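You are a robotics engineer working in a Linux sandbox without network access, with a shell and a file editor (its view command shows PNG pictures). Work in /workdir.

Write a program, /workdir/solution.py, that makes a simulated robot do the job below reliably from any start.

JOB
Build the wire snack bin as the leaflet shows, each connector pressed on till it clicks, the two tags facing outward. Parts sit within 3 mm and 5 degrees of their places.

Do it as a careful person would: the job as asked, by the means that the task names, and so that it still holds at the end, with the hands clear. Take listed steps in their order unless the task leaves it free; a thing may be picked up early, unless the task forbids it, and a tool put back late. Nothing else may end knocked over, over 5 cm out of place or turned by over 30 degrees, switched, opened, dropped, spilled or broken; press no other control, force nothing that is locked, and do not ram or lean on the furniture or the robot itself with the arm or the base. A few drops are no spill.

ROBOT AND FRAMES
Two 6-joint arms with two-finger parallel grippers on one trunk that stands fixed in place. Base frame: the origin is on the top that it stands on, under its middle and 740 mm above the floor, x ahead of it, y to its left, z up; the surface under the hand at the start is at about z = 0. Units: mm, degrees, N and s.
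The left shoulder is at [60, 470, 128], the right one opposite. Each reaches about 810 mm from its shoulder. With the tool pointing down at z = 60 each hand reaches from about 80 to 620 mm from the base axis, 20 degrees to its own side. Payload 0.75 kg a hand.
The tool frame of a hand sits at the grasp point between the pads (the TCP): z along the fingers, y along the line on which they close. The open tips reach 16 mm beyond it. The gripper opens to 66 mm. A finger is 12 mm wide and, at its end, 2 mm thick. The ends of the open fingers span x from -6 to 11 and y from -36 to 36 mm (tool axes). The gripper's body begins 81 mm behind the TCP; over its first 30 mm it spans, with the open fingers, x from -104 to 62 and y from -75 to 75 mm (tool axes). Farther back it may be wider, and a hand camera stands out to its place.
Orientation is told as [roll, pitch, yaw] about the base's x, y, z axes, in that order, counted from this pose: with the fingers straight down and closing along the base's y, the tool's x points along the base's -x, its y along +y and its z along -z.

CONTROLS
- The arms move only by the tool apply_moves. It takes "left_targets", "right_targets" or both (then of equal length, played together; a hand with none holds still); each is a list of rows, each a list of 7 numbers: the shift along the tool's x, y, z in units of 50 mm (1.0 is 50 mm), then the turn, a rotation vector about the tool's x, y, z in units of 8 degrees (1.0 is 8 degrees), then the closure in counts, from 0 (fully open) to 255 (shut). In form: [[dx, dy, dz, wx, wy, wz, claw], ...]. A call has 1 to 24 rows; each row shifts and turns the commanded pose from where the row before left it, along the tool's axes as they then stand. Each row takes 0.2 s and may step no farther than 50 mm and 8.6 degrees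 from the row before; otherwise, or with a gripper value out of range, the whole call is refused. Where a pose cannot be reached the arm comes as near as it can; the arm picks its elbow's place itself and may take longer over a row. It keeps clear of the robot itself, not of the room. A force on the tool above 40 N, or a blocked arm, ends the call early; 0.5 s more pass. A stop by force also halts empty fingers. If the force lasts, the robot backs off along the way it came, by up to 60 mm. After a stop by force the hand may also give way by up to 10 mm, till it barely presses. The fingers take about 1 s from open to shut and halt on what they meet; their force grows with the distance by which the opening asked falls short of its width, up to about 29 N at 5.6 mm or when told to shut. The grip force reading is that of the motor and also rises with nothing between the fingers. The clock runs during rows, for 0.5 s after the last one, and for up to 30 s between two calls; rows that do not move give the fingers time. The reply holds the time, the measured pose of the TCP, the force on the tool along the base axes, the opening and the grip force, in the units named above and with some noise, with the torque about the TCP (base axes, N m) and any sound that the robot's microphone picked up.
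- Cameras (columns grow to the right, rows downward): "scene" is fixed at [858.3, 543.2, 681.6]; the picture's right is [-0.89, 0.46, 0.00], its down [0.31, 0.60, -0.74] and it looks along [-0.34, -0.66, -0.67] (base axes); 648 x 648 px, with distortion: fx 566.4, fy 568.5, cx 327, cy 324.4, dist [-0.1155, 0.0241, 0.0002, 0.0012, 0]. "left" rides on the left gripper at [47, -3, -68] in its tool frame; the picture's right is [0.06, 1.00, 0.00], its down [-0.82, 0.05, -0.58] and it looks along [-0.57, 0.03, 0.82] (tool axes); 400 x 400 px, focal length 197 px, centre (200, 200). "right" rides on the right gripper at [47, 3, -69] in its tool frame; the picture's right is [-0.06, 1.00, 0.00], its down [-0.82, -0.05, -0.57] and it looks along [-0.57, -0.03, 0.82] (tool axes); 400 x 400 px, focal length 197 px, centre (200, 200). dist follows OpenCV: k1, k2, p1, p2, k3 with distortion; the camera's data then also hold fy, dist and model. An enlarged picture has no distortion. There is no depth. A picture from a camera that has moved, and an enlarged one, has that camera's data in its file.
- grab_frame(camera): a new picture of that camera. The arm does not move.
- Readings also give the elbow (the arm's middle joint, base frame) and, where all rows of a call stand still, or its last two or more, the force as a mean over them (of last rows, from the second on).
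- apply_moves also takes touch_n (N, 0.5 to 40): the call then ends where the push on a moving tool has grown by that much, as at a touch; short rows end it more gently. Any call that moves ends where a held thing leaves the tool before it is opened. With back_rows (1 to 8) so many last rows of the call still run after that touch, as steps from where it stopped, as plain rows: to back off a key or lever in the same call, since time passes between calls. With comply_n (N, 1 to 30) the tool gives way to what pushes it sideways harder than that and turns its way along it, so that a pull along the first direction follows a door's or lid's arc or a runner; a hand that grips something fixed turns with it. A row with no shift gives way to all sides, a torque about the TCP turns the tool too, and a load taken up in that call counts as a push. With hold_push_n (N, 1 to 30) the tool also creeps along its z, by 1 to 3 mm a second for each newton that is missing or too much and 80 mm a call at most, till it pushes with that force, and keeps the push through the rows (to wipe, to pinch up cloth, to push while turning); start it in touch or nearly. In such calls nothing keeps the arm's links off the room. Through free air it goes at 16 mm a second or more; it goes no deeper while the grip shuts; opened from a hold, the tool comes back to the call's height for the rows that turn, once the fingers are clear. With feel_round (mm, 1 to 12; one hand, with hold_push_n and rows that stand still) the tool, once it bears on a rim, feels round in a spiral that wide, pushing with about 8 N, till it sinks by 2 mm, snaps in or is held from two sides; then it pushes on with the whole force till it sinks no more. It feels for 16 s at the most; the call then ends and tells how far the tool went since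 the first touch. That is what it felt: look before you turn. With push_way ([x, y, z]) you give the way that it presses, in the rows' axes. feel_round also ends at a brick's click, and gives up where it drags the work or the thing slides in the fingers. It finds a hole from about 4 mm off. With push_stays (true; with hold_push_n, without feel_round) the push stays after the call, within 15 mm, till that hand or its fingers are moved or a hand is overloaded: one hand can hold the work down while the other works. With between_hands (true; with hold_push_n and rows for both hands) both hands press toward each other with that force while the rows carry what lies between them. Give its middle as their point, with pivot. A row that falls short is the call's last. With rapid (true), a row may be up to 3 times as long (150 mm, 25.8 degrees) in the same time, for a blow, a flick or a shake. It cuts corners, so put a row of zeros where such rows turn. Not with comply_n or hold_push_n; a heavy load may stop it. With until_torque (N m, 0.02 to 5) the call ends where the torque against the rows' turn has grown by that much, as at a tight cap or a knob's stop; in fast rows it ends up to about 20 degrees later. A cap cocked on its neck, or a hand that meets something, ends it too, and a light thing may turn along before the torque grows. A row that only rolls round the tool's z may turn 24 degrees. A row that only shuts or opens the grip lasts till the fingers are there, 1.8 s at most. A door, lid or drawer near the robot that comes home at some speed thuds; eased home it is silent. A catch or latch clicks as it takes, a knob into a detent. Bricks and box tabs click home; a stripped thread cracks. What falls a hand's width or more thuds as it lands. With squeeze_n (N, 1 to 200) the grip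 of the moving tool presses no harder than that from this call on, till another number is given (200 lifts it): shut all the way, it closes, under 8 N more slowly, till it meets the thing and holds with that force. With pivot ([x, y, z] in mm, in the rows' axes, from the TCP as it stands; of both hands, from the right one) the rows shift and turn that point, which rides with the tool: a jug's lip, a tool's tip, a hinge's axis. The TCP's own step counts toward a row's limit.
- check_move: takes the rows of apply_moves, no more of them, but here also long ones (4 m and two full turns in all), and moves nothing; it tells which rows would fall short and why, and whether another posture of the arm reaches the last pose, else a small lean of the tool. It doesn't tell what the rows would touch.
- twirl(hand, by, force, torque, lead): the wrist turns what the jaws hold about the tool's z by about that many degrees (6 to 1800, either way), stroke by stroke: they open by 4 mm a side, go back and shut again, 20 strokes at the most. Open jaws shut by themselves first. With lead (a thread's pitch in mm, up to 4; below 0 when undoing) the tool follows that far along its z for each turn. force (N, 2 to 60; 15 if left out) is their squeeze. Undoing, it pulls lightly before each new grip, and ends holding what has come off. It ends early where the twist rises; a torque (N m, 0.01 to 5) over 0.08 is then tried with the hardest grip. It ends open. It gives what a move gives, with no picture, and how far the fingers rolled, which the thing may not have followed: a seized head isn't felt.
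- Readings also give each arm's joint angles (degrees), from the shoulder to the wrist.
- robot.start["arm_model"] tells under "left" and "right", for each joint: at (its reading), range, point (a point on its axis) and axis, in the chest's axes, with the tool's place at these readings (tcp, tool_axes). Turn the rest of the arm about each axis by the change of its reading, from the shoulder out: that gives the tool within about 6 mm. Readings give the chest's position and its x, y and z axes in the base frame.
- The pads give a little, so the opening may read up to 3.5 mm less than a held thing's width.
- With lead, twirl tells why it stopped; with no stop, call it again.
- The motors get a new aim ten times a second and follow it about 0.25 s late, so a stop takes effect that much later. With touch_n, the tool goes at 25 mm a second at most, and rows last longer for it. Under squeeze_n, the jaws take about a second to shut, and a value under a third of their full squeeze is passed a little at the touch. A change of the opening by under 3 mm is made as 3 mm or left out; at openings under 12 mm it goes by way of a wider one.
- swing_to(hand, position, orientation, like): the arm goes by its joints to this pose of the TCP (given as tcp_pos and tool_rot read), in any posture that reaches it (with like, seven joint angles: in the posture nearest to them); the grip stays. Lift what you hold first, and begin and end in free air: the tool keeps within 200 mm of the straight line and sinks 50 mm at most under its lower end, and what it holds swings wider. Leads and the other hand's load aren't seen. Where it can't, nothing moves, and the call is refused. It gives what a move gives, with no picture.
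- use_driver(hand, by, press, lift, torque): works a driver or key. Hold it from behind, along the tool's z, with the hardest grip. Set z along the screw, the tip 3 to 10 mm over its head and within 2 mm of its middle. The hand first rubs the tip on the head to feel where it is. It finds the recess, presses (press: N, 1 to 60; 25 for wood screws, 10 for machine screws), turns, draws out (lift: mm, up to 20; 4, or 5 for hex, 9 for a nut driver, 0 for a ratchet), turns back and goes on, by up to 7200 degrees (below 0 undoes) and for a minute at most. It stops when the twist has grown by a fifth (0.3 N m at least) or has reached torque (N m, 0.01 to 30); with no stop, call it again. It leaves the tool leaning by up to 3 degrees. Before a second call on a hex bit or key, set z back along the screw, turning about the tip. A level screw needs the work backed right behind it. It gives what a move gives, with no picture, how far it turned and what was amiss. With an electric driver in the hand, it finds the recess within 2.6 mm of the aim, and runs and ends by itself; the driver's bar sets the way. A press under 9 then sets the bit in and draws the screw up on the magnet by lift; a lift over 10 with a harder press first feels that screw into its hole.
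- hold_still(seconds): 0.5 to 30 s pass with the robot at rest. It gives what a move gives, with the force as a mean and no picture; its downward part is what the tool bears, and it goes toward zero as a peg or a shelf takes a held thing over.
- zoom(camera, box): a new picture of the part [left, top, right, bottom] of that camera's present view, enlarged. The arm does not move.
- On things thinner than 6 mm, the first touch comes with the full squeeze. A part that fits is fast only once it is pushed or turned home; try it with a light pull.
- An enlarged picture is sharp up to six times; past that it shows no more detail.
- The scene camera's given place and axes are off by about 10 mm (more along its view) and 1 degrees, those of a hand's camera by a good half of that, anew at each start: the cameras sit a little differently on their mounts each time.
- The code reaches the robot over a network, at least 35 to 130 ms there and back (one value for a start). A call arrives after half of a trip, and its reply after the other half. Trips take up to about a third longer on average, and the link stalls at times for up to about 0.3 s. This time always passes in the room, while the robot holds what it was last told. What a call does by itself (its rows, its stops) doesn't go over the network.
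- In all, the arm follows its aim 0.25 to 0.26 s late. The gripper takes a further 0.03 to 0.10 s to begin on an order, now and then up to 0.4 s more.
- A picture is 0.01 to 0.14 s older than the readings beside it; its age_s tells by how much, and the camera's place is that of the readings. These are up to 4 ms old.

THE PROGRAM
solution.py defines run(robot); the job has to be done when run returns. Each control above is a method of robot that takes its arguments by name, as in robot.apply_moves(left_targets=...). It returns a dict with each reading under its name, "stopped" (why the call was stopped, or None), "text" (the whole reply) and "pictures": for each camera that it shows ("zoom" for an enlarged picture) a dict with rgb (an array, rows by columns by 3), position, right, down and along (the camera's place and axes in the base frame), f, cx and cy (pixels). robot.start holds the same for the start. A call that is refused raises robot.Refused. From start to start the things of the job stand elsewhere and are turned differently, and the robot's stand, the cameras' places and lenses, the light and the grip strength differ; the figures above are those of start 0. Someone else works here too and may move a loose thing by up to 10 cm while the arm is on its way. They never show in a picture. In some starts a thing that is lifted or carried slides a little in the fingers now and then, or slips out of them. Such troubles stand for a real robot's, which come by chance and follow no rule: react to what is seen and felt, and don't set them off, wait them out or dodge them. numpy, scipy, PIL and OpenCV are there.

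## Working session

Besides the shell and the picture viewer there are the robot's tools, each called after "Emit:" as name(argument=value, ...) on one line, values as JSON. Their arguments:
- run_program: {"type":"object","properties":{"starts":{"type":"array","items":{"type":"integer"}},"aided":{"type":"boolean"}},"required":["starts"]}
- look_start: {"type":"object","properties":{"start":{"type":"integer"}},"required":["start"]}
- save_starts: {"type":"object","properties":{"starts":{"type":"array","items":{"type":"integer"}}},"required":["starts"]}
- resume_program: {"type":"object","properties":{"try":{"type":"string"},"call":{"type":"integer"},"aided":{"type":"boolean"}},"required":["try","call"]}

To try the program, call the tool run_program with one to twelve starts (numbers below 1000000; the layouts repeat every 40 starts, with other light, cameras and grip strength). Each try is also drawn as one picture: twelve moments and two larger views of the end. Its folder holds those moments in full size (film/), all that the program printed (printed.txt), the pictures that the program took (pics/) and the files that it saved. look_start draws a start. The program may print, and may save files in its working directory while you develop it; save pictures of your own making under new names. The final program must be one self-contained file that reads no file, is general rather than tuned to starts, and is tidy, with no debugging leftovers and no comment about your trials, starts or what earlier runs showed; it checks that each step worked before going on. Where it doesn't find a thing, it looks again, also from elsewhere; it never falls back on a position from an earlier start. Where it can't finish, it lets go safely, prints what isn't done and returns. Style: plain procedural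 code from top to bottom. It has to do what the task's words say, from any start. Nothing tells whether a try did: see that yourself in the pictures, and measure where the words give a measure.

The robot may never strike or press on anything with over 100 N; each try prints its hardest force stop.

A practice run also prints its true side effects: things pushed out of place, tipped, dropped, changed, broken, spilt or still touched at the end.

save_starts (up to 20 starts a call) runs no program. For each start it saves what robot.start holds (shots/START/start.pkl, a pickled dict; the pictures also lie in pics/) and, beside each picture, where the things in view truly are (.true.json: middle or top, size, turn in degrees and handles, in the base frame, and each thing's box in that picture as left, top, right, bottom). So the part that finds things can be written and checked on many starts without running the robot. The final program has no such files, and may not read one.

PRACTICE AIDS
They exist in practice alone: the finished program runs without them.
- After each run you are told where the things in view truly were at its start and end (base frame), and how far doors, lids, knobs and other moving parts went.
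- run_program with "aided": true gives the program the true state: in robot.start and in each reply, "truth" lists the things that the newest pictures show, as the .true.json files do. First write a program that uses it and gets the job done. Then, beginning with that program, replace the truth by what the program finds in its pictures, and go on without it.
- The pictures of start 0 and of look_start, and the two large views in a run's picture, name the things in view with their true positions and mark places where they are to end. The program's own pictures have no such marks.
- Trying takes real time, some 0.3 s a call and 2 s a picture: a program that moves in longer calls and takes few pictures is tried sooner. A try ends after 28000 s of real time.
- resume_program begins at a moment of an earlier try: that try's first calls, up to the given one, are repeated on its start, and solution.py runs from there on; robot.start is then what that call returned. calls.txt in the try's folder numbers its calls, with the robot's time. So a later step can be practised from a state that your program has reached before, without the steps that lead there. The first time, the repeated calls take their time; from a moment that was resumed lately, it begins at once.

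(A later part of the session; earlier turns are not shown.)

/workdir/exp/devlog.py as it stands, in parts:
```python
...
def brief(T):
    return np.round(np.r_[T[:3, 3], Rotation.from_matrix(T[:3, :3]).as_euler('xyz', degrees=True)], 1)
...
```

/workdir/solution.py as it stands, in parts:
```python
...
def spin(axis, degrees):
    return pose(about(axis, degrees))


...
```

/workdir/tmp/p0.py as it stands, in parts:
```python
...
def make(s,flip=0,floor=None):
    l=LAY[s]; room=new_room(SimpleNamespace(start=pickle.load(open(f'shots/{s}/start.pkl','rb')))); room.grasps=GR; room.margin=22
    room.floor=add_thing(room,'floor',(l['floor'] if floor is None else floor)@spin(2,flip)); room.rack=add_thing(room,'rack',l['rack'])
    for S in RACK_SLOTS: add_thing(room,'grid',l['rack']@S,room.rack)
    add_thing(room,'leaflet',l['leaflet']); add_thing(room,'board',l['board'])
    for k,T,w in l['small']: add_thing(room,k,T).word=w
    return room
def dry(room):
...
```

```bash
cd /workdir && cat src/e_path.py src/f_find.py src/g_survey.py
```

```text
# ------------------------------------------------------------------ ways through the air


def other_arm(room, arm):
    return room.arms["left" if arm.side == "right" else "right"]


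def bulk(arm):
    """The hand and what it holds, as balls in the tool frame."""
    if arm.held is None:
        return hand_balls(max(arm.width, arm.opening))
    return np.vstack([hand_balls(arm.width), moved_balls(arm.grip, arm.held.shape.balls)])


def clearance(room, arm, q, hand, leave_out=(), with_other_arm=True):
    """The least gap between the arm, at each of the joint angles q, and everything else."""
    balls = arm_balls(arm.side, q, hand)
    gap = gaps(solids_of(others(room, arm.held, *leave_out)), balls)
    if with_other_arm:
        other = other_arm(room, arm)
        theirs = arm_balls(other.side, other.q, hand_balls(other.width))
        between = (cdist(balls.reshape(-1, 4)[:, :3], theirs[:, :3]) - theirs[:, 3]).min(axis=1)
        gap = np.minimum(gap, between.reshape(gap.shape) - balls[..., 3])
    return gap.min(axis=-1)


def lifted(room, side, q):
    """q itself and postures above it or nearer to the shoulder, to be passed on the way."""
    T = forward(side, q)
    inward = unit((SHOULDER[side] - T[:3, 3]) * [1, 1, 0])
    steps = [up * EZ + back * inward for up, back in ((50, 0), (40, 60), (130, 0), (130, 80))]
    options = np.vstack([joints_for(side, pose(p=steps) @ T, q), q + np.outer([15, 32], [0, -1, 0.3, 0, 0, 0])])
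    return [q] + list(options[np.isfinite(posture_cost(options))])


def spare_room(room, arm, route, hand):
    """By how much the route keeps the distance that is asked of it, and its least gap."""
    path = [route[0]]
    for a, b in zip(route, route[1:]):
        path += list(np.linspace(a, b, 2 + int(np.abs(b - a) @ [10, 10, 8, 4, 4, 2.5] / 14))[1:])
    path = np.array(path)
    gap = clearance(room, arm, path, hand)
    gone = np.r_[0, np.cumsum(length(np.diff(forward(arm.side, path)[:, :3, 3], axis=0)))]
    asked = np.minimum(np.minimum(gap[0] + 0.2 * gone, gap[-1] + 0.2 * (gone[-1] - gone)) - 3, room.margin)
    return (gap - asked).min(), gap.min() - min(gap[0], gap[-1], 12)


def travel(room, arm, goal):
    """Takes the arm to the joint angles `goal`, clear of everything."""
    hand, start = bulk(arm), arm.q
    routes = [[start, a, b, goal] for a in lifted(room, arm.side, start) for b in lifted(room, arm.side, goal)]
    routes.sort(key=lambda route: (np.abs(np.diff(route, axis=0)) @ [1, 1, 1, 0.2, 0.2, 0.1]).sum())
    for _ in range(120):
        route = routes[room.chance.integers(len(routes))][:4]
        share = room.chance.uniform(0.1, 0.9, 6)
        detour = route[1] + share * (route[2] - route[1]) + room.chance.normal(0, [12, 12, 12, 25, 20, 30])
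        routes.append([start, route[1], np.clip(detour, JOINT_LOW, JOINT_HIGH), route[-1 if len(route) < 4 else 2], goal])
    best = (-10.0, None)
    for route in routes:
        spare, least = spare_room(room, arm, route, hand)
        if spare > best[0] and least > -3.5:
            best = (spare, route)
        if best[0] >= 0:
            break
    if best[1] is None:
        raise Setback(f"there is no free way for the {arm.side} arm")
    route = [q for q, before in zip(best[1][1:], best[1]) if np.abs(q - before).max() > 1e-6]
    log("travel", arm.side, len(route), "spare", best[0], "goal", goal, brief(forward(arm.side, goal)))
    follow(room, arm, route, keep=0)


def camera_at(point, heading, slant, roll, distance):
    """A camera that looks at the point from that distance, `slant` from straight down."""
    R = about(2, heading) @ about(1, -np.asarray(slant)) @ np.array([-EY, -EX, -EZ]).T @ about(2, roll)
    return pose(R @ about(0, -12), point - R[..., 2] * np.asarray(distance)[..., None])


def viewpoints(room, arm, point, near, far, count=900):
    """Joint angles, in free air, from which the hand's camera has the point in sight."""
    heading, slant, roll, distance = room.chance.uniform([-90, 10, -130, near], [90, 65, 130, far], (count, 4)).T
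    eyes = camera_at(point, bearing(point - SHOULDER[arm.side]) + heading, slant, roll, distance)
    q = joints_for(arm.side, eyes @ inverse(arm.mount))
    q = q[posture_cost(q) < 1.5][:250]
    return q[clearance(room, arm, q, bulk(arm)) > room.margin + 5] if len(q) else q


def park(room, arm):
    """Takes the arm to its own side, from where its camera sees the middle of the table."""
    place = np.array([330, -520 * SIGN[arm.side], 290])
    goal = joints_for(arm.side, tool_pose(place, 62 * SIGN[arm.side], 22))
    if np.abs(arm.q - goal).max() > 4:
        travel(room, arm, goal)

# ------------------------------------------------------------------ finding the things

BIG = ("floor", "rack", "board", "leaflet")
TAG_STANCES = ([shift(z=z) @ spin(0, side) for z in (5.5, 14.5) for side in (-90, 90)] + [shift(z=30), shift(z=36)]
               + [shift(z=12) @ spin(0, -90 + lean) for lean in (-16, 16)])
CONNECTOR_STANCES = np.array([shift(z=10), shift(z=19)]
                             + [shift(z=16.5) @ spin(2, a) @ spin(0, 22) for a in range(0, 360, 45)])


def things_of(room, kind):
    return [thing for thing in room.things if thing.kind == kind]


def outlooks(room, middle, half):
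    """Views of a part of the table: first from the scene camera, then from the hands."""
    yield look(room, "scene", middle, half)
    for arm in sorted(room.arms.values(), key=lambda arm: length(middle - SHOULDER[arm.side])):
        options = viewpoints(room, arm, middle, min(half + 100, 350), min(half + 220, 500))
        for q in options[:2] if arm.held is None else ():
            park(room, other_arm(room, arm))
            travel(room, arm, q)
            yield look(room, arm.side, middle, half)


def search(room, view, thing, turns, middle, half, heights=(0,), doubt=RESTING):
    """Tries a big thing at its likeliest places in a view and leaves it at the best; gives how well it fits."""
    marks = marks_of(room, thing)
    if len(marks) > 300:
        marks = marks[(marks[:, RADIUS] != 1) & ((marks[:, RADIUS] == 0) | (marks[:, 2] > 70) | (marks[:, 2] < 3))]
    stances = [shift(z=z) @ spin(2, turned) for turned in turns for z in heights]
    tried = []
    taken = solids_of([other for other in others(room, thing) if other.base is None and other.kind in BIG])
    for rank, T in enumerate(sweep(view, marks[::1 + len(marks) // 200], stances, middle, half, 2.5, 5)):
        move_thing(room, thing, T)
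        shown, share = fit(room, [view], [thing], [doubt], (5, 3, 1.5))[0]
        has_room = gaps(taken, np.r_[T[:2, 3], 40, 0]) > 39
        tried.append((has_room * shown * share ** 2 * (1 - 0.04 * rank), share * min(shown / 40, 1), thing.pose))
    log("search", thing.kind, view.camera, [(round(n), s, brief(T)[[0, 1, 2, 5]]) for n, s, T in tried[:3]])
    _, share, T = max(tried, key=lambda each: each[0])
    move_thing(room, thing, T)
    return share


def find_big(room, thing, turns, middle, half, enough, **how):
    for view in outlooks(room, middle, max(half) + 60):
        if search(room, view, thing, turns, middle, half, **how) > enough:
            return view
    raise Setback(f"the {thing.kind} is not to be seen")


def lower_onto(room, thing, eye):
    """One picture leaves the distance open: the thing goes along the line of sight till it rests on something."""
    sight = thing.pose[:3, 3] - eye
    poses = pose(p=np.outer(np.arange(2, 45, 0.5) - thing.pose[2, 3], sight / sight[2])) @ thing.pose
    supports = solids_of(things_of(room, "board") + things_of(room, "rack"))
    supports = [column[supports[0][:, 2, 3] < BOARD_TOP] for column in supports]
    thing.pose = poses[np.argmax(gaps(supports, moved_balls(poses, thing.shape.balls)).min(axis=1) > -0.7)]


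def fit_connector(room, views, connector, doubt, anchor=None):
    """Fits first its rims, then the turn of its slots."""
    fit(room, views, [connector], [(*doubt[:5], 0.1)], (6, 3, 1.5), anchor)
    connector.pose = best_pose(room, views, connector, connector.pose @ spin(2, np.arange(-45, 45, 2.0)))
    return fit(room, views, [connector], [(*doubt[:5], 3)], (1.5, 1), anchor)[0]


def is_grey(view, connector):
    """Whether the top is plain grey all over."""
    face = carry(connector.pose, [(x, y, 10) for x in (-8, 0, 8) for y in (-8, 0, 8)])
    colours = sample(view.rgb, project(view, face)[0][None])[0] / view.white
    shade = np.sort(colours.mean(axis=1))
    return 0.15 < shade[4] < 0.95 and shade[7] < 1.3 * shade[2] and np.median(np.ptp(colours, axis=1)) < 0.3 * shade[4]


def find_connectors(room, view, middle, half):
    """Adds the loose connectors that a view shows and that are not known yet."""
    marks = SHAPES["connector"].marks
    rims = marks[(marks[:, FACE_A] != marks[:, FACE_B]).any(axis=1)]
    for T in sweep(view, rims, CONNECTOR_STANCES, middle, half, 1.6, 24):
        known = others(room, *things_of(room, "board"), *things_of(room, "rack"), *things_of(room, "tag"))
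        if len(things_of(room, "connector")) < 6 and gaps(solids_of(known), np.r_[T[:2, 3], 19, 0]) > 8:
            connector = new_thing("connector", T)
            if is_grey(view, connector):
                shown, share = fit_connector(room, [view], connector, (5, 5, 1.5, 5, 5))
                lower_onto(room, connector, view.pose[:3, 3])
                log("connector?", shown, share, brief(connector.pose))
                if shown > 35 and share > 0.62:
                    room.things.append(connector)


def body_and_ink(view, word, scale):
    """Where a picture shows the tag, and how much like lettering it looks there."""
    if (word, "ink") not in view.maps:
        coloured, kernel = (tint(view, word) > 0.5).astype(np.uint8), np.ones((int(3.5 * scale) | 1,) * 2, np.uint8)
        body = cv2.morphologyEx(coloured, cv2.MORPH_CLOSE, kernel, iterations=3)
        shade = view.logs.mean(axis=2)
        strokes = cv2.morphologyEx(shade, cv2.MORPH_CLOSE, kernel) - cv2.morphologyEx(shade, cv2.MORPH_OPEN, kernel)
        ink = cv2.blur(np.clip((strokes - 0.06) / 0.1, 0, 1) * cv2.erode(body, kernel), kernel.shape)
        view.maps[word, "ink"] = body, ink
    return view.maps[word, "ink"]


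def tag_scores(room, views, tag, poses):
    """How well the tag's outline and lettering, at each of the poses, agree with the views."""
    boxes = tag.shape.solids + [LETTERING]
    solids = [(poses[:, None] @ np.array([box.pose for box in boxes])).reshape(-1, 4, 4),
              np.tile([box.half for box in boxes], (len(poses), 1)), np.zeros(4 * len(poses), bool)]
    total = np.zeros(len(poses))
    for view in views:
        middle, scale = project(view, np.median(poses[:, :3, 3], axis=0))
        pixels = middle + scale * np.stack(np.meshgrid(*[np.linspace(-39, 39, 32)] * 2), axis=-1)
        body, ink = body_and_ink(view, tag.word, scale)
        body, ink = sample(body, pixels).ravel() > 0, sample(ink, pixels).ravel()
        eye, rays = view.pose[:3, 3], rays_through(view, pixels.reshape(-1, 2))
        free = np.where(body, np.inf, free_sight(eye, rays, solids_of(others(room, tag), opaque_only=True), view.robot))
        own = depths(solids, eye, rays).reshape(len(poses), 4, -1)
        hit = own[:, :3].min(axis=1) < free
        letters = hit & body & (own[:, 3] < own[:, :3].min(axis=1))
        total += ((hit & body).sum(1) + 1 + letters @ (2 * ink - 0.8)) / ((hit | body).sum(1) + 1)
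    return total / len(views)


def patches(view, word):
    """Pixels in the middle of the patches that have the tag's colour and about its size, largest first."""
    _, _, stats, _ = cv2.connectedComponentsWithStats((tint(view, word) > 0.5).astype(np.uint8))
    middles = stats[1:, :2] + stats[1:, 2:4] / 2
    spots = spot_at(view, middles, 20)
    areas = stats[1:, 4] / project(view, spots)[1] ** 2
    fitting = (areas > 200) & (areas < 3200) & (np.abs(spots - WORK_MIDDLE)[:, :2] < WORK_HALF + 40).all(axis=1)
    return middles[fitting][np.argsort(-areas[fitting])]


def place_tag(room, views, tag, pixel, anchor=None):
    """Works out how the tag stands or lies whose middle the first view shows at that pixel."""
    poses = spin(2, np.arange(0, 360, 12.0))[:, None] @ np.array(TAG_STANCES)
    poses = poses.reshape(-1, 4, 4)
    poses[:, :3, 3] = spot_at(views[0], pixel, poses[:, 2, 3])
    scores, tried = tag_scores(room, views, tag, poses), []
    for _ in range(7):
        tag.pose = poses[np.argmax(scores)]
        scores[apart(tag.pose, poses)[1] < 30] = -1
        fit(room, views, [tag], [(8, 8, 8, 6, 6, 6)], (6, 3, 1.5), anchor)
        if len(views) == 1:
            lower_onto(room, tag, views[0].pose[:3, 3])
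        tried.append((tag_scores(room, views, tag, tag.pose[None])[0], tag.pose))
    log("tag?", tag.word, [(s, brief(T)) for s, T in sorted(tried, key=lambda pair: -pair[0])[:3]])
    score, tag.pose = max(tried, key=lambda pair: pair[0])
    return score


def find_tag(room, view, word):
    """Adds the tag, if the view shows it."""
    for pixel in patches(view, word)[:3]:
        spot, tag = spot_at(view, pixel, 20), new_thing("tag", np.eye(4), word)
        close = look(room, view.camera, spot, 60)
        if place_tag(room, [close], tag, project(close, spot)[0]) > 0.66:
            room.things.append(tag)
            return

# ------------------------------------------------------------------ taking stock and calibrating


def add_thing(room, kind, T=np.eye(4), base=None):
    room.things.append(new_thing(kind, T, base=base))
    return room.things[-1]


def level_scene(room, view, things):
    """Corrects the scene camera's height and tilt by things that stand on the table."""
    if view.camera == "scene":
        view.doubt = np.array([12, 12, 16, 1, 1, 1])
        fit(room, [view], things, [RESTING] * len(things), (5, 3, 1.5))
        room.scene_pose = view.pose


def survey(room):
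    """Clears the view and finds the floor, the rack of grids, the leaflet and the board."""
    for arm in room.arms.values():
        resync(room, arm)
        place = np.r_[arm.tool[:2, 3], 340]
        raised = joints_for(arm.side, tool_pose(place, bearing(place - SHOULDER[arm.side]), 35), arm.q)
        follow(room, arm, [np.r_[raised[:5], arm.q[5]]] if np.isfinite(raised).all() else [], keep=0)
        park(room, arm)
    room.floor = add_thing(room, "floor")
    view = find_big(room, room.floor, np.arange(0, 180, 2), WORK_MIDDLE, WORK_HALF, 0.8, doubt=(30, 30, 30, 2, 2, 8))
    room.floor.pose = pose(about(2, bearing(room.floor.pose[:3, 0])),
                           spot_at(view, project(view, room.floor.pose[:3, 3])[0], 0))
    level_scene(room, view, [room.floor])
    room.rack = add_thing(room, "rack")
    for slot in RACK_SLOTS:
        add_thing(room, "grid", slot, room.rack)
    view = find_big(room, room.rack, np.arange(-90, 90, 2), WORK_MIDDLE, WORK_HALF, 0.7)
    level_scene(room, view, [room.floor, room.rack])
    find_big(room, add_thing(room, "leaflet"), np.arange(-45, 45), np.array([280, 30, 100]), (160, 400), 0.5,
             doubt=(15, 15, 2, 0.3, 2, 5))
    find_big(room, add_thing(room, "board"), np.arange(0, 360, 2), WORK_MIDDLE, WORK_HALF, 0.2)


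def solve_calibration(room, sightings, first_floor):
    """Finds the joints' offsets, the cameras' mounts and the floor's place that explain all sightings of it."""
    feet = np.c_[FEET, np.zeros(len(FEET))]
    doubt = np.array([20, 20, 1.5] + [1.5, 1.5, 1.5, 3, 3, 3, 5, 5, 5, 0.5, 0.5, 0.5] * 2)

    def unpack(x):
        return (shift(x[0], x[1]) @ first_floor @ spin(2, x[2]),
                {side: (own[:6], room.arms[side].told_mount @ nudge(own[6:] * TO_RADIANS))
                 for side, own in zip(SIDES, x[3:].reshape(2, 12))})

    def errors(x):
        floor, arms = unpack(x)
        listed = [0.8 * x / doubt]
        for side, reading, seen in sightings:
            expected = carry(inverse(forward(side, reading + arms[side][0]) @ arms[side][1]) @ floor, feet)
            listed.append(((unit(expected) - unit(carry(seen, feet))) * length(expected)[:, None]).ravel())
        return np.concatenate(listed)

    solution = least_squares(errors, room.calibration, loss="soft_l1", f_scale=1.5, x_scale=doubt, ftol=1e-5)
    room.calibration = solution.x
    floor, arms = unpack(solution.x)
    for side, arm in room.arms.items():
        arm.q = arm.q - arm.offset + arms[side][0]
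        arm.offset, arm.mount = arms[side]
        arm.tool = forward(side, arm.q)
    change = floor @ inverse(room.floor.pose)
    room.scene_pose = change @ room.scene_pose
    for thing in room.things:
        thing.pose = change @ thing.pose
    return np.sqrt((solution.fun[len(doubt):].reshape(len(sightings), -1) ** 2).mean(axis=1))


def calibrate(room):
    """Each hand's camera looks at the floor from postures as unlike each other as may be."""
    sightings, floor, first_floor = [], room.floor, room.floor.pose
    for arm in room.arms.values():
        options = viewpoints(room, arm, floor.pose[:3, 3], 200, 430, 3000)
        visited, seen_before = [], len(sightings)
        while len(sightings) < seen_before + 9:
            if len(visited) == min(15, len(options)):
                raise Setback(f"the {arm.side} hand's camera does not find the floor")
            novelty = cdist(options * [2, 1.5, 1.5, 1, 1, 0.6], np.array(visited or [arm.q]) * [2, 1.5, 1.5, 1, 1, 0.6])
            visited.append(options[np.argmax(novelty.min(axis=1)) if visited else np.argmin(novelty)])
            travel(room, arm, visited[-1])
            known = floor.pose
            view = look(room, arm.side, known[:3, 3], 190)
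            share = search(room, view, floor, bearing(known[:3, 0]) + np.arange(-8, 9, 2), known[:3, 3], (55, 55),
                           heights=(-16, -8, 0, 8, 16), doubt=(30, 30, 30, 5, 5, 8))
            seen, floor.pose = inverse(view.taken_at) @ floor.pose, known
            if share > 0.88:
                sightings.append((arm.side, arm.q - arm.offset, seen))
                misfit = solve_calibration(room, sightings, first_floor)
                log("calibration", arm.side, misfit * 10, brief(floor.pose))
        park(room, arm)
    log("calibrated", room.calibration)


def find_small_things(room):
    """Looks for the connectors and tags that are not known, first round the board, then all over."""
    areas = [(things_of(room, "board")[0].pose[:3, 3], 210)]
    areas += [(WORK_MIDDLE + y * EY, 240) for y in (0, -380, 380)]
    views = [(outlooks(room, middle, half), middle, half) for middle, half in areas]
    for _, (outlook, middle, half) in itertools.product(range(3), views):
        words = [word for word in TAG_SEATS if all(tag.word != word for tag in things_of(room, "tag"))]
        if not words and len(things_of(room, "connector")) == 6:
            return
        view = next(outlook, None)
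        if view is not None and len(things_of(room, "connector")) < 6:
            find_connectors(room, view, middle, (half, half))
        for word in words if view is not None else ():
            find_tag(room, view, word)


def new_room(robot):
    start = robot.start
    room = SimpleNamespace(robot=robot, arms={side: new_arm(start, side) for side in SIDES}, lenses=start["pictures"],
                           scene_pose=camera_pose(start["pictures"]["scene"]), white={}, calibration=np.zeros(27),
                           things=[], grasps={}, floor=None, rack=None, clicks=0, margin=45.0, unrest=0.0,
                           chance=np.random.default_rng(0))
    take_in(room, start)
    return room
```

```bash
cd /workdir && cat src/h_plan.py exp/devlog.py exp/e10.py tmp/lib.py tmp/p0.py tmp/mont.py
```

```text
# ------------------------------------------------------------------ choosing grasps
# A part gets to its seat by a chain of holds (an arm and a grasp). From one hold to the next it is
# handed over in the air or put down on the table.

LIFT, HOVER, BACK_OFF = 34.0, 22.0, 45.0
DROP = {"grid": 0.0, "connector": 6.0, "tag": 3.0}  # how far above its seat a part is let go


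def grasp(R, point, depth, opening, width, cost=0.0):
    """Both ways round of the pinch that has the tool's point (0, 0, depth) at `point` of the part."""
    return [(pose(R @ about(2, flip), point) @ shift(z=-depth), opening, width, cost) for flip in (0, 180)]


def grid_grasps():
    return [way for edge in (0, 90, 180, 270) for x in (-30, 0, 30) for tilt in range(-60, 61, 15)
            for way in grasp(about(1, edge + tilt) @ TOOL_DOWN, about(1, edge) @ (x, 0, 56), 0, 22, 1.2,
                             abs(x) / 120 + (tilt / 90) ** 2)]


def connector_grasps():
    return [way for corner in (45, 135, 225, 315) for aside in (-12, 0, 12) for tilt in (0, 15, 28, 40, 50, 58)
            for way in grasp(about(2, corner + aside) @ about(1, -tilt) @ TOOL_DOWN, (0, 0, 3), 10, 48, 34.8,
                             abs(aside) / 40 + (tilt / 60) ** 4)[:1 + (tilt > 35)]]


def tag_grasps():
    """Across the bar's thickness; across the width, at the bar or in the middle; across the length."""
    ways = [way for x in (-12, 0, 12) for tilt in range(-75, 76, 15)
            for way in grasp(about(1, tilt) @ TOOL_DOWN, (x, 0, 15.5), 10, 24, 10, abs(x) / 60 + (tilt / 110) ** 2)]
    for lean in range(-30, 136, 15):
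        R = about(0, lean) @ about(2, 90) @ TOOL_DOWN
        y = 3.5 - 6 * abs(R[2, 2]) if lean > 20 else 0
        ways += grasp(R, (0, y, 10.5 + 6 * abs(R[1, 2])), 16, 56, 43, 0.4)
        ways += grasp(R, (0, y, 0), 16, 56, 43, 0.3) if lean > 40 else []
    for swing in range(-45, 46, 15):
        ways += grasp(about(2, swing) @ about(0, -90), (0, 3.5 - 6 * abs(math.sin(math.radians(swing))), 0), 16, 54, 41, 0.5)
    return ways


def meeting_costs(grasps):
    """For each grasp of the left hand and each of the right: the cost of handing over, and where to meet."""
    y, yaw, lean, roll = every((-60, 0, 60), (70, 90, 110, 250, 270, 290), (-25, 0, 25), range(0, 360, 30))
    meetings = pose(about(2, yaw) @ about(0, lean) @ about(1, roll), np.c_[np.full(len(y), 430), y, np.full(len(y), 290)])
    tools = meetings[:, None] @ grasps.pose
    left, right = (np.maximum(posture_cost(joints_for(side, tools)), posture_cost(joints_for(side, tools @ shift(z=-BACK_OFF))))
                   + np.where((tools[..., 2, 2] < 0.1) & (SIGN[side] * tools[..., 1, 2] > 0), 0, np.inf) for side in SIDES)
    best = np.array([np.argmin(column[:, None] + right, axis=0) for column in left.T])
    cost = left[best, np.arange(len(best))[:, None]] + right[best, np.arange(len(best))]
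    hands = moved_balls(grasps.pose, grasps.hand)[:, ::2]
    for own, row in zip(hands, cost):
        theirs = hands[np.isfinite(row)]
        gap = (cdist(theirs.reshape(-1, 4)[:, :3], own[:, :3]) - own[:, 3]).min(axis=1).reshape(theirs.shape[:2]) - theirs[..., 3]
        row[np.isfinite(row)] += crowding(gap.min(axis=1, initial=99) / 5)
    return cost, meetings[best]


def grasps_for(room, kind):
    """The grasps of a kind of part; the palms are made bigger to keep their distance."""
    if kind not in room.grasps:
        listed = {"grid": grid_grasps, "connector": connector_grasps, "tag": tag_grasps}[kind]()
        poses, openings, widths, costs = map(np.array, zip(*listed))
        hands = np.array([hand_balls(opening) for opening in openings])
        hands[:, -len(PALM):, 3] += 5
        own = solids_of([new_thing(kind, shift(1000, 0, 1000))])
        free = gaps(own, moved_balls(shift(1000, 0, 1000) @ poses, hands[:, -len(PALM):])).min(axis=1) > 0
        grasps = SimpleNamespace(pose=poses[free], opening=openings[free], width=widths[free], cost=costs[free], hand=hands[free])
        grasps.swap, grasps.meeting = meeting_costs(grasps) if kind != "connector" else (np.full((free.sum(),) * 2, np.inf), None)
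        room.grasps[kind] = grasps
    return room.grasps[kind]


def crowding(gap):
    """The cost of working with so small a gap."""
    return np.where(gap > 0.8, 2 * np.maximum(1 - gap / 7, 0) ** 2, np.inf)


def ways_at(tools, rise):
    """The tool's poses at a part, lifted from there and backed off from there."""
    return np.stack([tools, shift(z=rise) @ tools, tools @ shift(z=-BACK_OFF)])


def reach_costs(side, tools, rise):
    q = joints_for(side, ways_at(tools, rise))
    cost = posture_cost(q)
    return np.where(np.abs(q - q[0]).max(axis=(0, -1)) < 45, 0.7 * cost[0] + 0.3 * cost.max(axis=0), np.inf)


def rests_for(room, thing):
    """Poses on free parts of the table at which a connector or a tag may be put down."""
    if thing.kind == "grid":
        return np.zeros((0, 4, 4))
    step, turns, lying = (30, (0, 30, 60), shift(z=10)) if thing.kind == "connector" else \
        (45, range(0, 360, 30), shift(z=5.5) @ spin(0, -90))
    x, y = every(range(290, 590, step), range(-240, 480, step))
    spots = np.c_[x, y, np.full(len(x), 70), np.zeros(len(x))]
    flat = solids_of(others(room, thing))
    spots = spots[(gaps(flat, spots * [1, 1, 0, 0] + [0, 0, 8, 0], 60, False) > 42) & (gaps(flat, spots, 60, False) > 42)]
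    return (pose(p=spots[:, :3] * [1, 1, 0])[:, None] @ spin(2, np.array(turns)) @ lying).reshape(-1, 4, 4)


def pick_poses(room, thing):
    """The poses at which the thing can be taken. A grid in the rack may also be pinched with the hand leaning:
    it then swings into line with the fingers as it comes up."""
    if thing.base is not room.rack:
        return thing.pose[None], np.zeros(1)
    leans = np.array([0, -14, 14, -26, 26, -36, 36])
    poses = thing.pose @ shift(z=56) @ spin(0, leans) @ shift(z=-56)
    gap = gaps(solids_of(others(room, thing)), moved_balls(shift(z=LIFT) @ poses, thing.shape.balls)).min(axis=1)
    return poses[(gap > 4) | (leans == 0)], (np.abs(leans) / 30)[(gap > 4) | (leans == 0)] ** 2


def cheapest_chain(cost, swap, sources, sinks):
    """The nodes of the cheapest chain, and its cost. The first nodes are the holds, the others the places."""
    count = len(swap)
    places, holds = np.nonzero(np.isfinite(cost))
    left, right = np.nonzero(np.isfinite(swap))
    graph = coo_matrix((np.r_[cost[places, holds] + 0.8, swap[left, right] + 1.5],
                        (np.r_[places + 2 * count, left], np.r_[holds, right + count])), shape=(len(cost) + 2 * count,) * 2)
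    totals, before, _ = dijkstra(graph.tocsr(), False, sources, return_predecessors=True, min_only=True)
    nodes = [sinks[np.argmin(totals[sinks])]]
    while before[nodes[0]] >= 0:
        nodes.insert(0, before[nodes[0]])
    return nodes, totals[nodes[-1]]


def plan(room, thing, seat):
    """The next step on the cheapest way of bringing the thing to its seat."""
    grasps, holder = grasps_for(room, thing.kind), holder_of(room, thing)
    arms, count, poses = list(room.arms.values()), len(grasps.pose), grasps.pose.copy()
    picks, pick_costs = (np.zeros((0, 4, 4)), np.zeros(0)) if holder else pick_poses(room, thing)
    seats = shift(z=DROP[thing.kind]) @ room.floor.pose @ seat @ thing.shape.alike
    sources = 2 * count + np.arange(len(picks))
    if holder:
        far, wide = apart(poses, inverse(holder.grip))
        poses[np.argmin(far + wide)] = inverse(holder.grip)
        sources = [np.argmin(far + wide) + count * (holder is arms[1])]
    for rests in (np.zeros((0, 4, 4)), None):
        places = np.concatenate([picks, seats, rests_for(room, thing) if rests is None else rests])
        rises = np.where((np.arange(len(places)) - len(picks)) // len(seats) == 0, HOVER - DROP[thing.kind], LIFT)
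        tools = places[:, None] @ poses
        cost = np.array([np.hstack([reach_costs(side, row, rise) + grasps.cost for side in SIDES]) for row, rise in zip(tools, rises)])
        cost += room.chance.uniform(0, room.unrest, cost.shape)
        cost[:len(picks)] += pick_costs[:, None]
        cost[1:len(picks), np.tile((poses[:, 2, 3] < 55) | (poses[:, 2, 2] > -0.4), 2)] = np.inf
        swap, checked = grasps.swap + room.chance.uniform(0, room.unrest, grasps.swap.shape), set()
        while True:
            nodes, total = cheapest_chain(cost, swap, sources, 2 * count + len(picks) + np.arange(len(seats)))
            unchecked = {(max(pair) - 2 * count, min(pair) // count) for pair in zip(nodes, nodes[1:]) if max(pair) >= 2 * count} - checked
            if not unchecked:
                break
            checked |= unchecked
            for place, a in unchecked:
                row = cost[place, a * count:(a + 1) * count]
                fair = np.isfinite(row)
                q = joints_for(SIDES[a], ways_at(tools[place, fair], rises[place]))
                row[fair] += crowding(clearance(room, arms[a], q, grasps.hand[fair], [thing], False).min(axis=0))
        if total < (4.5 if holder is None else 3.0):
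            break
    log("plan", thing.kind, "cost", total, "checked", len(checked), "of", len(places),
        [(SIDES[n // count], int(n % count), brief(poses[n % count])) if n < 2 * count else brief(places[n - 2 * count]) for n in nodes])
    if not np.isfinite(total):
        raise Setback(f"no grasp brings the {thing.kind} to its place")
    hold = nodes[1] if nodes[1] < 2 * count else nodes[0]
    step = SimpleNamespace(arm=arms[hold // count], tool=poses[hold % count], opening=grasps.opening[hold % count],
                           width=grasps.width[hold % count], total=total)
    if holder is None:
        step.action, step.place = "pick", places[nodes[0] - 2 * count]
    elif nodes[1] < 2 * count:
        step.action, step.place = "hand over", grasps.meeting[min(nodes[:2]), max(nodes[:2]) - count]
    elif nodes[1] < 2 * count + len(seats):
        step.action, step.place = "fit", seat @ thing.shape.alike[nodes[1] - 2 * count]
    else:
        step.action, step.place = "put down", places[nodes[1] - 2 * count]
    return step


def holder_of(room, thing):
    return next((arm for arm in room.arms.values() if arm.held is thing), None)


def press_options(room, connector_pose):
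    """Cost, arm and tool pose of the best way to press on a connector's top with the tips of the shut fingers."""
    heading, tilt, flip = every(range(0, 360, 10), range(6, 61, 6), (0, 180))
    tips = np.c_[np.where(flip, -6, 6), np.zeros(len(flip)), np.full(len(flip), 16)]
    tools = tool_pose(carry(connector_pose, (0, 0, 10)), heading, tilt) @ spin(2, flip) @ pose(p=-tips)
    options = []
    for arm in room.arms.values():
        cost = reach_costs(arm.side, tools, LIFT) + (tilt / 50) ** 2 + room.chance.uniform(0, room.unrest, len(tilt))
        best = np.argsort(cost)[:min(np.isfinite(cost).sum(), 30)]
        if len(best):
            gap = clearance(room, arm, joints_for(arm.side, shift(z=12) @ tools[best]), hand_balls(0), (), False)
            options += zip(cost[best] + crowding(gap - 6), itertools.repeat(arm), tools[best], tips[best])
    return min(options, key=lambda option: option[0], default=(np.inf,) * 4)

# ---- development logging
import pickle, time as _time, os as _os, traceback as _tb, base64 as _b64
LOG = []
_logf = open('log.txt', 'w')
_t0 = _time.time()
def _fmt(x):
    if isinstance(x, np.ndarray): return np.round(x, 1).tolist() if x.dtype.kind == 'f' else x.tolist()
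    if isinstance(x, (float, np.floating)): return round(float(x), 2)
    if isinstance(x, (list, tuple)): return [_fmt(y) for y in x]
    return x
def log(*a):
    print(f'[{len(LOG)-1}|{_time.time()-_t0:.0f}|{_time.process_time():.0f}]', *[_fmt(x) for x in a], file=_logf, flush=True)
def brief(T):
    return np.round(np.r_[T[:3, 3], Rotation.from_matrix(T[:3, :3]).as_euler('xyz', degrees=True)], 1)
class Logged:
    def __init__(self, robot):
        self.r = robot; self.start = robot.start; self.Refused = robot.Refused
        LOG.append(('start', {}, self.strip(robot.start)))
    def strip(self, r):
        d = {k: v for k, v in r.items() if k not in ('pictures', 'text')}
        d['text'] = ''
        d['pictures'] = {c: {k: v for k, v in p.items() if k != 'rgb'} for c, p in r.get('pictures', {}).items()}
        return d
    def __getattr__(self, name):
        f = getattr(self.r, name)
        def call(**k):
            try: r = f(**k)
            except self.Refused as e:
                log('REFUSED', name, str(e)); raise
            LOG.append((name, k, self.strip(r)))
            if name not in ('zoom', 'grab_frame'):
                x = [l for l in r['text'].split('\n') if l and not l.startswith(('time', 'left_', 'right_', 'chest', 'left joints allow', 'right joints allow'))]
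                if x: log('  TEXT', name, x)
            return r
        return call
def save_log():
    pickle.dump(LOG, open('log.pkl', 'wb'))
def checkpoint(room, name=''):
    """Saves the room, so that a try can be resumed from here."""
    d = {k: v for k, v in vars(room).items() if k not in ('robot', 'lenses')}
    shapes = [t.shape for t in room.things]
    for t in room.things: t.shape = None
    pickle.dump(d, open(f'room_{len(LOG)-1:04d}.pkl', 'wb'))
    for t, s in zip(room.things, shapes): t.shape = s
    log('CHECKPOINT', name)
def true_of(thing):
    """The truth nearest to a thing, from the newest picture (aided runs only)."""
    for l in LOG[::-1]:
        if l[2].get('truth') and l[2]['pictures']:
            ts = [t for t in l[2]['truth'] if thing.kind in t['name']]
            if not ts: return None
            t = min(ts, key=lambda t: np.linalg.norm(t['centre'] - thing.pose[:3, 3]))
            return ['off', thing.pose[:3, 3] - t['centre'], 'yaw', bearing(thing.pose[:3, 0]), t['yaw'], 'tilt', np.degrees(np.arccos(min(1, thing.pose[2, 2]))), t['tilt']]

def run(robot):
    room = new_room(Logged(robot))
    try:
        survey(room); checkpoint(room, 'surveyed')
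        calibrate(room); room.margin = 22
        find_small_things(room)
        for t in room.things:
            if t.kind in ('floor', 'connector', 'tag'): log(t.kind, t.word, true_of(t))
        checkpoint(room, 'calibrated')
    except Exception:
        log(_tb.format_exc())
    finally:
        save_log()
import pickle,sys,glob,json,time,os
sys.path.insert(0,'/workdir/tmp'); from mont import mont
for _f in sorted(glob.glob('/workdir/src/*.py')): exec(compile(open(_f).read(),_f,'exec'))
np.set_printoptions(precision=1,suppress=True,linewidth=200)
def brief(T): return np.round(np.r_[T[:3,3],Rotation.from_matrix(T[:3,:3]).as_euler('xyz',degrees=True)],1)
def _fmt(x):
    if isinstance(x, np.ndarray): return np.round(x, 1).tolist() if x.dtype.kind == 'f' else x.tolist()
    if isinstance(x, (float, np.floating)): return round(float(x), 2)
    if isinstance(x, (list, tuple)): return [_fmt(y) for y in x]
    return x
QUIET=[False]
def log(*a):
    if not QUIET[0]: print(*[_fmt(x) for x in a])
def load_pic(f):
    j=json.load(open(f[:-4]+'.json')); j['rgb']=cv2.imread(f)[:,:,::-1].copy(); return j
def load_run(run):
    L=pickle.load(open(run+'/log.pkl','rb'))
    files=sorted(glob.glob(run+'/pics/*.png'),key=lambda f:int(f.split('/')[-1].split('_')[0]))
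    idx=[i for i,l in enumerate(L) if i and l[2]['pictures']]
    return L,dict(zip(idx,files[len(files)-len(idx):]))
def fake_room(start):
    room=SimpleNamespace(robot=None,arms={s:new_arm(start,s) for s in SIDES},clicks=0,things=[],scene_pose=camera_pose(start['pictures']['scene']),white={},chance=np.random.default_rng(0),margin=22,lenses=start['pictures'])
    take_in(room,start); return room
def grep_log(t):
    pass
def draw(room,view,things,k=1,all_marks=False):
    im=cv2.resize(np.clip(view.rgb[:,:,::-1],0,255).astype(np.uint8),None,fx=k,fy=k,interpolation=cv2.INTER_CUBIC)
    solids=solids_of(others(room,*things)+list(things),True)
    for t in things:
        m=moved_marks(t.pose,marks_of(room,t,things)); m=m[visible(view,m,solids)]
        for a,b in zip(project(view,m[:,AT]-m[:,ALONG])[0],project(view,m[:,AT]+m[:,ALONG])[0]):
            cv2.line(im,tuple((((a+.5)*k-.5)*16).astype(int)),tuple((((b+.5)*k-.5)*16).astype(int)),(0,255,0),1,cv2.LINE_AA,4)
    return im
exec(open('tmp/lib.py').read())
QUIET[0]=True; LAY=pickle.load(open('tmp/layouts.pkl','rb')); GR={}
def make(s,flip=0,floor=None):
    l=LAY[s]; room=new_room(SimpleNamespace(start=pickle.load(open(f'shots/{s}/start.pkl','rb')))); room.grasps=GR; room.margin=22
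    room.floor=add_thing(room,'floor',(l['floor'] if floor is None else floor)@spin(2,flip)); room.rack=add_thing(room,'rack',l['rack'])
    for S in RACK_SLOTS: add_thing(room,'grid',l['rack']@S,room.rack)
    add_thing(room,'leaflet',l['leaflet']); add_thing(room,'board',l['board'])
    for k,T,w in l['small']: add_thing(room,k,T).word=w
    return room
def dry(room):
    out=[]
    def do(thing,seat,tag):
        try:
            st=plan(room,thing,seat); c=st.total; txt=st.arm.side[0]
            st.arm.held,st.arm.grip=thing,inverse(st.tool); s2=plan(room,thing,seat); st.arm.held=None; txt+={'fit':'','hand over':'H','put down':'P'}[s2.action]
        except Setback: c=99; txt='!'
        for a in room.arms.values(): a.held=None
        thing.pose,thing.base=room.floor.pose@seat,room.floor; out.append(f'{txt}{c:.1f}')
    for seat in GRID_SEATS: do(max((t for t in things_of(room,'grid') if t.base is room.rack),key=lambda t:t.pose[0,3]),seat,'g')
    out.append('|'); pr=[]
    for seat in CONNECTOR_SEATS:
        do(min((t for t in things_of(room,'connector') if t.base is None),key=lambda t:length(t.pose[:3,3]-SHOULDER['left'])),seat,'c'); pr.append(press_options(room,room.floor.pose@seat)[0])
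    out.append('press %.1f |'%max(pr))
    for w,seat in TAG_SEATS.items(): do([t for t in things_of(room,'tag') if t.word==w][0],seat,'t')
    return ' '.join(out)
if __name__=='__main__':
  for s in map(int,sys.argv[1:]):
    T=LAY[s]['floor']; front=-T[:3,1]; flip=0 if front@unit(SHOULDER['left']-T[:3,3])>0 else 180
    t0=time.time(); print(s,brief(T@spin(2,flip))[[0,1,5]],dry(make(s,flip)),'%.0fs'%(time.time()-t0),flush=True)
import cv2, numpy as np, sys, glob
def mont(files, cols, size=400, out='tmp/a.png', label=True):
    ims=[]
    for f in files:
        im=cv2.imread(f) if isinstance(f,str) else f
        im=cv2.resize(im,(size,size),interpolation=cv2.INTER_AREA if im.shape[0]>size else cv2.INTER_CUBIC)
        if label and isinstance(f,str): cv2.putText(im,f.split('/')[-1][:-4],(5,18),0,.6,(0,0,255),2)
        ims.append(im)
    while len(ims)%cols: ims.append(np.zeros_like(ims[0]))
    cv2.imwrite(out,np.vstack([np.hstack(ims[i:i+cols]) for i in range(0,len(ims),cols)]))
if __name__=='__main__':
    d=sys.argv[1]; cols=int(sys.argv[2]); size=int(sys.argv[3])
    import os; os.path.exists('tmp/a.png') and os.remove('tmp/a.png'); mont([f for i in sys.argv[4:] for f in sorted(glob.glob(f'{d}/pics/{int(i):03d}_*.png'))],cols,size)
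```

View /workdir/start0/pics/000_scene.png

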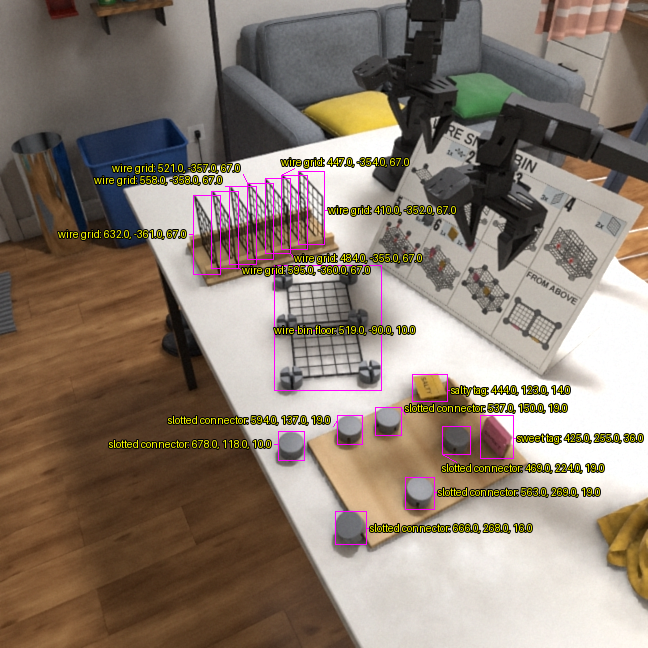

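```bash
cd /workdir && cat > tmp/p1.py <<'E'
exec(open('tmp/p0.py').read().split("if __name__")[0])
for s in map(int,sys.argv[1:]):
    T=LAY[s]['floor']
    for flip in (0,180):
        t0=time.time(); print(s,brief(T@spin(2,flip))[[0,1,5]],dry(make(s,flip)),'%.0fs'%(time.time()-t0),flush=True)
E
(OMP_NUM_THREADS=1 nohup python3 tmp/p1.py 0 1 2 3 4 5 6 7 8 9 > tmp/p1a.txt 2>&1 &) ; (OMP_NUM_THREADS=1 nohup python3 tmp/p1.py 10 11 12 13 14 15 16 17 18 19 > tmp/p1b.txt 2>&1 &); cat src/*.py exp/devlog.py exp/e10.py > solution.py
```

```text
(no output)
```

Emit:
run_program(starts=[0,8,9], aided=true)

```text
start 0: the program ran to its end; ended at 150 s after 60 calls; force stops 0; side effects: none; picture: runs/016_start0/film.png
truly, at the start (base frame, mm): wire bin floor middle [519.0, -90.0, 10.0], turned -112.0 degrees; wire grid middle [632.0, -361.0, 67.0], turned 88.0 degrees; wire grid middle [595.0, -360.0, 67.0], turned 88.0 degrees; wire grid middle [558.0, -358.0, 67.0], turned 88.0 degrees; wire grid middle [521.0, -357.0, 67.0], turned 88.0 degrees; wire grid middle [484.0, -355.0, 67.0], turned 88.0 degrees; wire grid middle [447.0, -354.0, 67.0], turned 88.0 degrees; wire grid middle [410.0, -352.0, 67.0], turned 88.0 degrees; sweet tag middle [425.0, 255.0, 36.0], turned 90.0 degrees; salty tag middle [444.0, 123.0, 14.0], turned 73.0 degrees; slotted connector middle [678.0, 118.0, 10.0], turned 148.0 degrees; slotted connector middle [666.0, 268.0, 16.0], turned -68.0 degrees; slotted connector middle [594.0, 137.0, 19.0], turned 58.0 degrees; slotted connector middle [563.0, 269.0, 19.0], turned -129.0 degrees; slotted connector middle [537.0, 150.0, 19.0], turned -177.0 degrees; slotted connector middle [469.0, 224.0, 19.0],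 turned -132.0 degrees
truly, at the end (base frame, mm): wire bin floor middle [519.0, -90.0, 10.0], turned -112.0 degrees; wire grid middle [632.0, -361.0, 67.0], turned 88.0 degrees; wire grid middle [595.0, -360.0, 67.0], turned 88.0 degrees; wire grid middle [558.0, -358.0, 67.0], turned 88.0 degrees; wire grid middle [521.0, -357.0, 67.0], turned 88.0 degrees; wire grid middle [484.0, -355.0, 67.0], turned 88.0 degrees; wire grid middle [447.0, -354.0, 67.0], turned 88.0 degrees; wire grid middle [410.0, -352.0, 67.0], turned 88.0 degrees; sweet tag middle [425.0, 255.0, 36.0], turned 90.0 degrees; salty tag middle [444.0, 123.0, 14.0], turned 73.0 degrees; slotted connector middle [678.0, 118.0, 10.0], turned 148.0 degrees; slotted connector middle [666.0, 268.0, 16.0], turned -68.0 degrees; slotted connector middle [594.0, 137.0, 19.0], turned 58.0 degrees; slotted connector middle [563.0, 269.0, 19.0], turned -129.0 degrees; slotted connector middle [537.0, 150.0, 19.0], turned -177.0 degrees; slotted connector middle [469.0, 224.0, 19.0], turned -132.0 degrees

start 8: the program ran to its end; ended at 161 s after 64 calls; force stops 0; side effects: none; picture: runs/016_start8/film.png
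truly, at the start (base frame, mm): wire bin floor middle [572.0, 91.0, 10.0], turned 90.0 degrees; wire grid middle [639.0, -191.0, 67.0], turned 106.0 degrees; wire grid middle [604.0, -202.0, 67.0], turned 106.0 degrees; wire grid middle [568.0, -212.0, 67.0], turned 106.0 degrees; wire grid middle [533.0, -223.0, 67.0], turned 106.0 degrees; wire grid middle [497.0, -233.0, 67.0], turned 106.0 degrees; wire grid middle [462.0, -244.0, 67.0], turned 106.0 degrees; wire grid middle [426.0, -254.0, 67.0], turned 106.0 degrees; sweet tag middle [518.0, 464.0, 12.0], turned -27.0 degrees; salty tag middle [446.0, 475.0, 6.0], turned -55.0 degrees; slotted connector middle [642.0, 339.0, 19.0], turned 176.0 degrees; slotted connector middle [621.0, 395.0, 19.0], turned 112.0 degrees; slotted connector middle [556.0, 287.0, 19.0], turned 111.0 degrees; slotted connector middle [548.0, 376.0, 19.0], turned -158.0 degrees; slotted connector middle [493.0, 291.0, 19.0], turned -6.0 degrees; slotted connector middle [482.0, 401.0, 19.0], turned -148.0 degrees
truly, at the end (base frame, mm): wire bin floor middle [572.0, 91.0, 10.0], turned 90.0 degrees; wire grid middle [639.0, -191.0, 67.0], turned 106.0 degrees; wire grid middle [604.0, -202.0, 67.0], turned 106.0 degrees; wire grid middle [568.0, -212.0, 67.0], turned 106.0 degrees; wire grid middle [533.0, -223.0, 67.0], turned 106.0 degrees; wire grid middle [497.0, -233.0, 67.0], turned 106.0 degrees; wire grid middle [462.0, -244.0, 67.0], turned 106.0 degrees; wire grid middle [426.0, -254.0, 67.0], turned 106.0 degrees; sweet tag middle [518.0, 464.0, 12.0], turned -27.0 degrees; salty tag middle [446.0, 475.0, 6.0], turned -55.0 degrees; slotted connector middle [642.0, 339.0, 19.0], turned 176.0 degrees; slotted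 connector middle [621.0, 395.0, 19.0], turned 112.0 degrees; slotted connector middle [556.0, 287.0, 19.0], turned 111.0 degrees; slotted connector middle [548.0, 376.0, 19.0], turned -158.0 degrees; slotted connector middle [493.0, 291.0, 19.0], turned -6.0 degrees; slotted connector middle [482.0, 401.0, 19.0], turned -148.0 degrees

start 9: the program ran to its end; ended at 161 s after 64 calls; force stops 0; side effects: none; picture: runs/016_start9/film.png
truly, at the start (base frame, mm): wire bin floor middle [471.0, 11.0, 10.0], turned -173.0 degrees; wire grid middle [583.0, -197.0, 67.0], turned 100.0 degrees; wire grid middle [546.0, -203.0, 67.0], turned 100.0 degrees; wire grid middle [510.0, -210.0, 67.0], turned 100.0 degrees; wire grid middle [473.0, -216.0, 67.0], turned 100.0 degrees; wire grid middle [437.0, -223.0, 67.0], turned 100.0 degrees; wire grid middle [400.0, -229.0, 67.0], turned 100.0 degrees; wire grid middle [364.0, -235.0, 67.0], turned 100.0 degrees; sweet tag middle [375.0, 355.0, 36.0], turned 90.0 degrees; salty tag middle [415.0, 212.0, 12.0], turned -172.0 degrees; slotted connector middle [613.0, 252.0, 16.0], turned 112.0 degrees; slotted connector middle [613.0, 388.0, 16.0], turned 117.0 degrees; slotted connector middle [503.0, 227.0, 19.0], turned -100.0 degrees; slotted connector middle [501.0, 386.0, 19.0], turned 179.0 degrees; slotted connector middle [487.0, 293.0, 19.0], turned 46.0 degrees; slotted connector middle [415.0, 355.0, 19.0], turned -93.0 degrees
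truly, at the end (base frame, mm): wire bin floor middle [471.0, 11.0, 10.0], turned -173.0 degrees; wire grid middle [583.0, -197.0, 67.0], turned 100.0 degrees; wire grid middle [546.0, -203.0, 67.0], turned 100.0 degrees; wire grid middle [510.0, -210.0, 67.0], turned 100.0 degrees; wire grid middle [473.0, -216.0, 67.0], turned 100.0 degrees; wire grid middle [437.0, -223.0, 67.0], turned 100.0 degrees; wire grid middle [400.0, -229.0, 67.0], turned 100.0 degrees; wire grid middle [364.0, -235.0, 67.0], turned 100.0 degrees; sweet tag middle [375.0, 355.0, 36.0], turned 90.0 degrees; salty tag middle [415.0, 212.0, 12.0], turned -172.0 degrees; slotted connector middle [613.0, 252.0, 16.0], turned 112.0 degrees; slotted connector middle [613.0, 388.0, 16.0], turned 117.0 degrees; slotted connector middle [503.0, 227.0, 19.0], turned -100.0 degrees; slotted connector middle [501.0, 386.0, 19.0], turned 179.0 degrees; slotted connector middle [487.0, 293.0, 19.0], turned 46.0 degrees; slotted connector middle [415.0, 355.0, 19.0], turned -93.0 degrees
```

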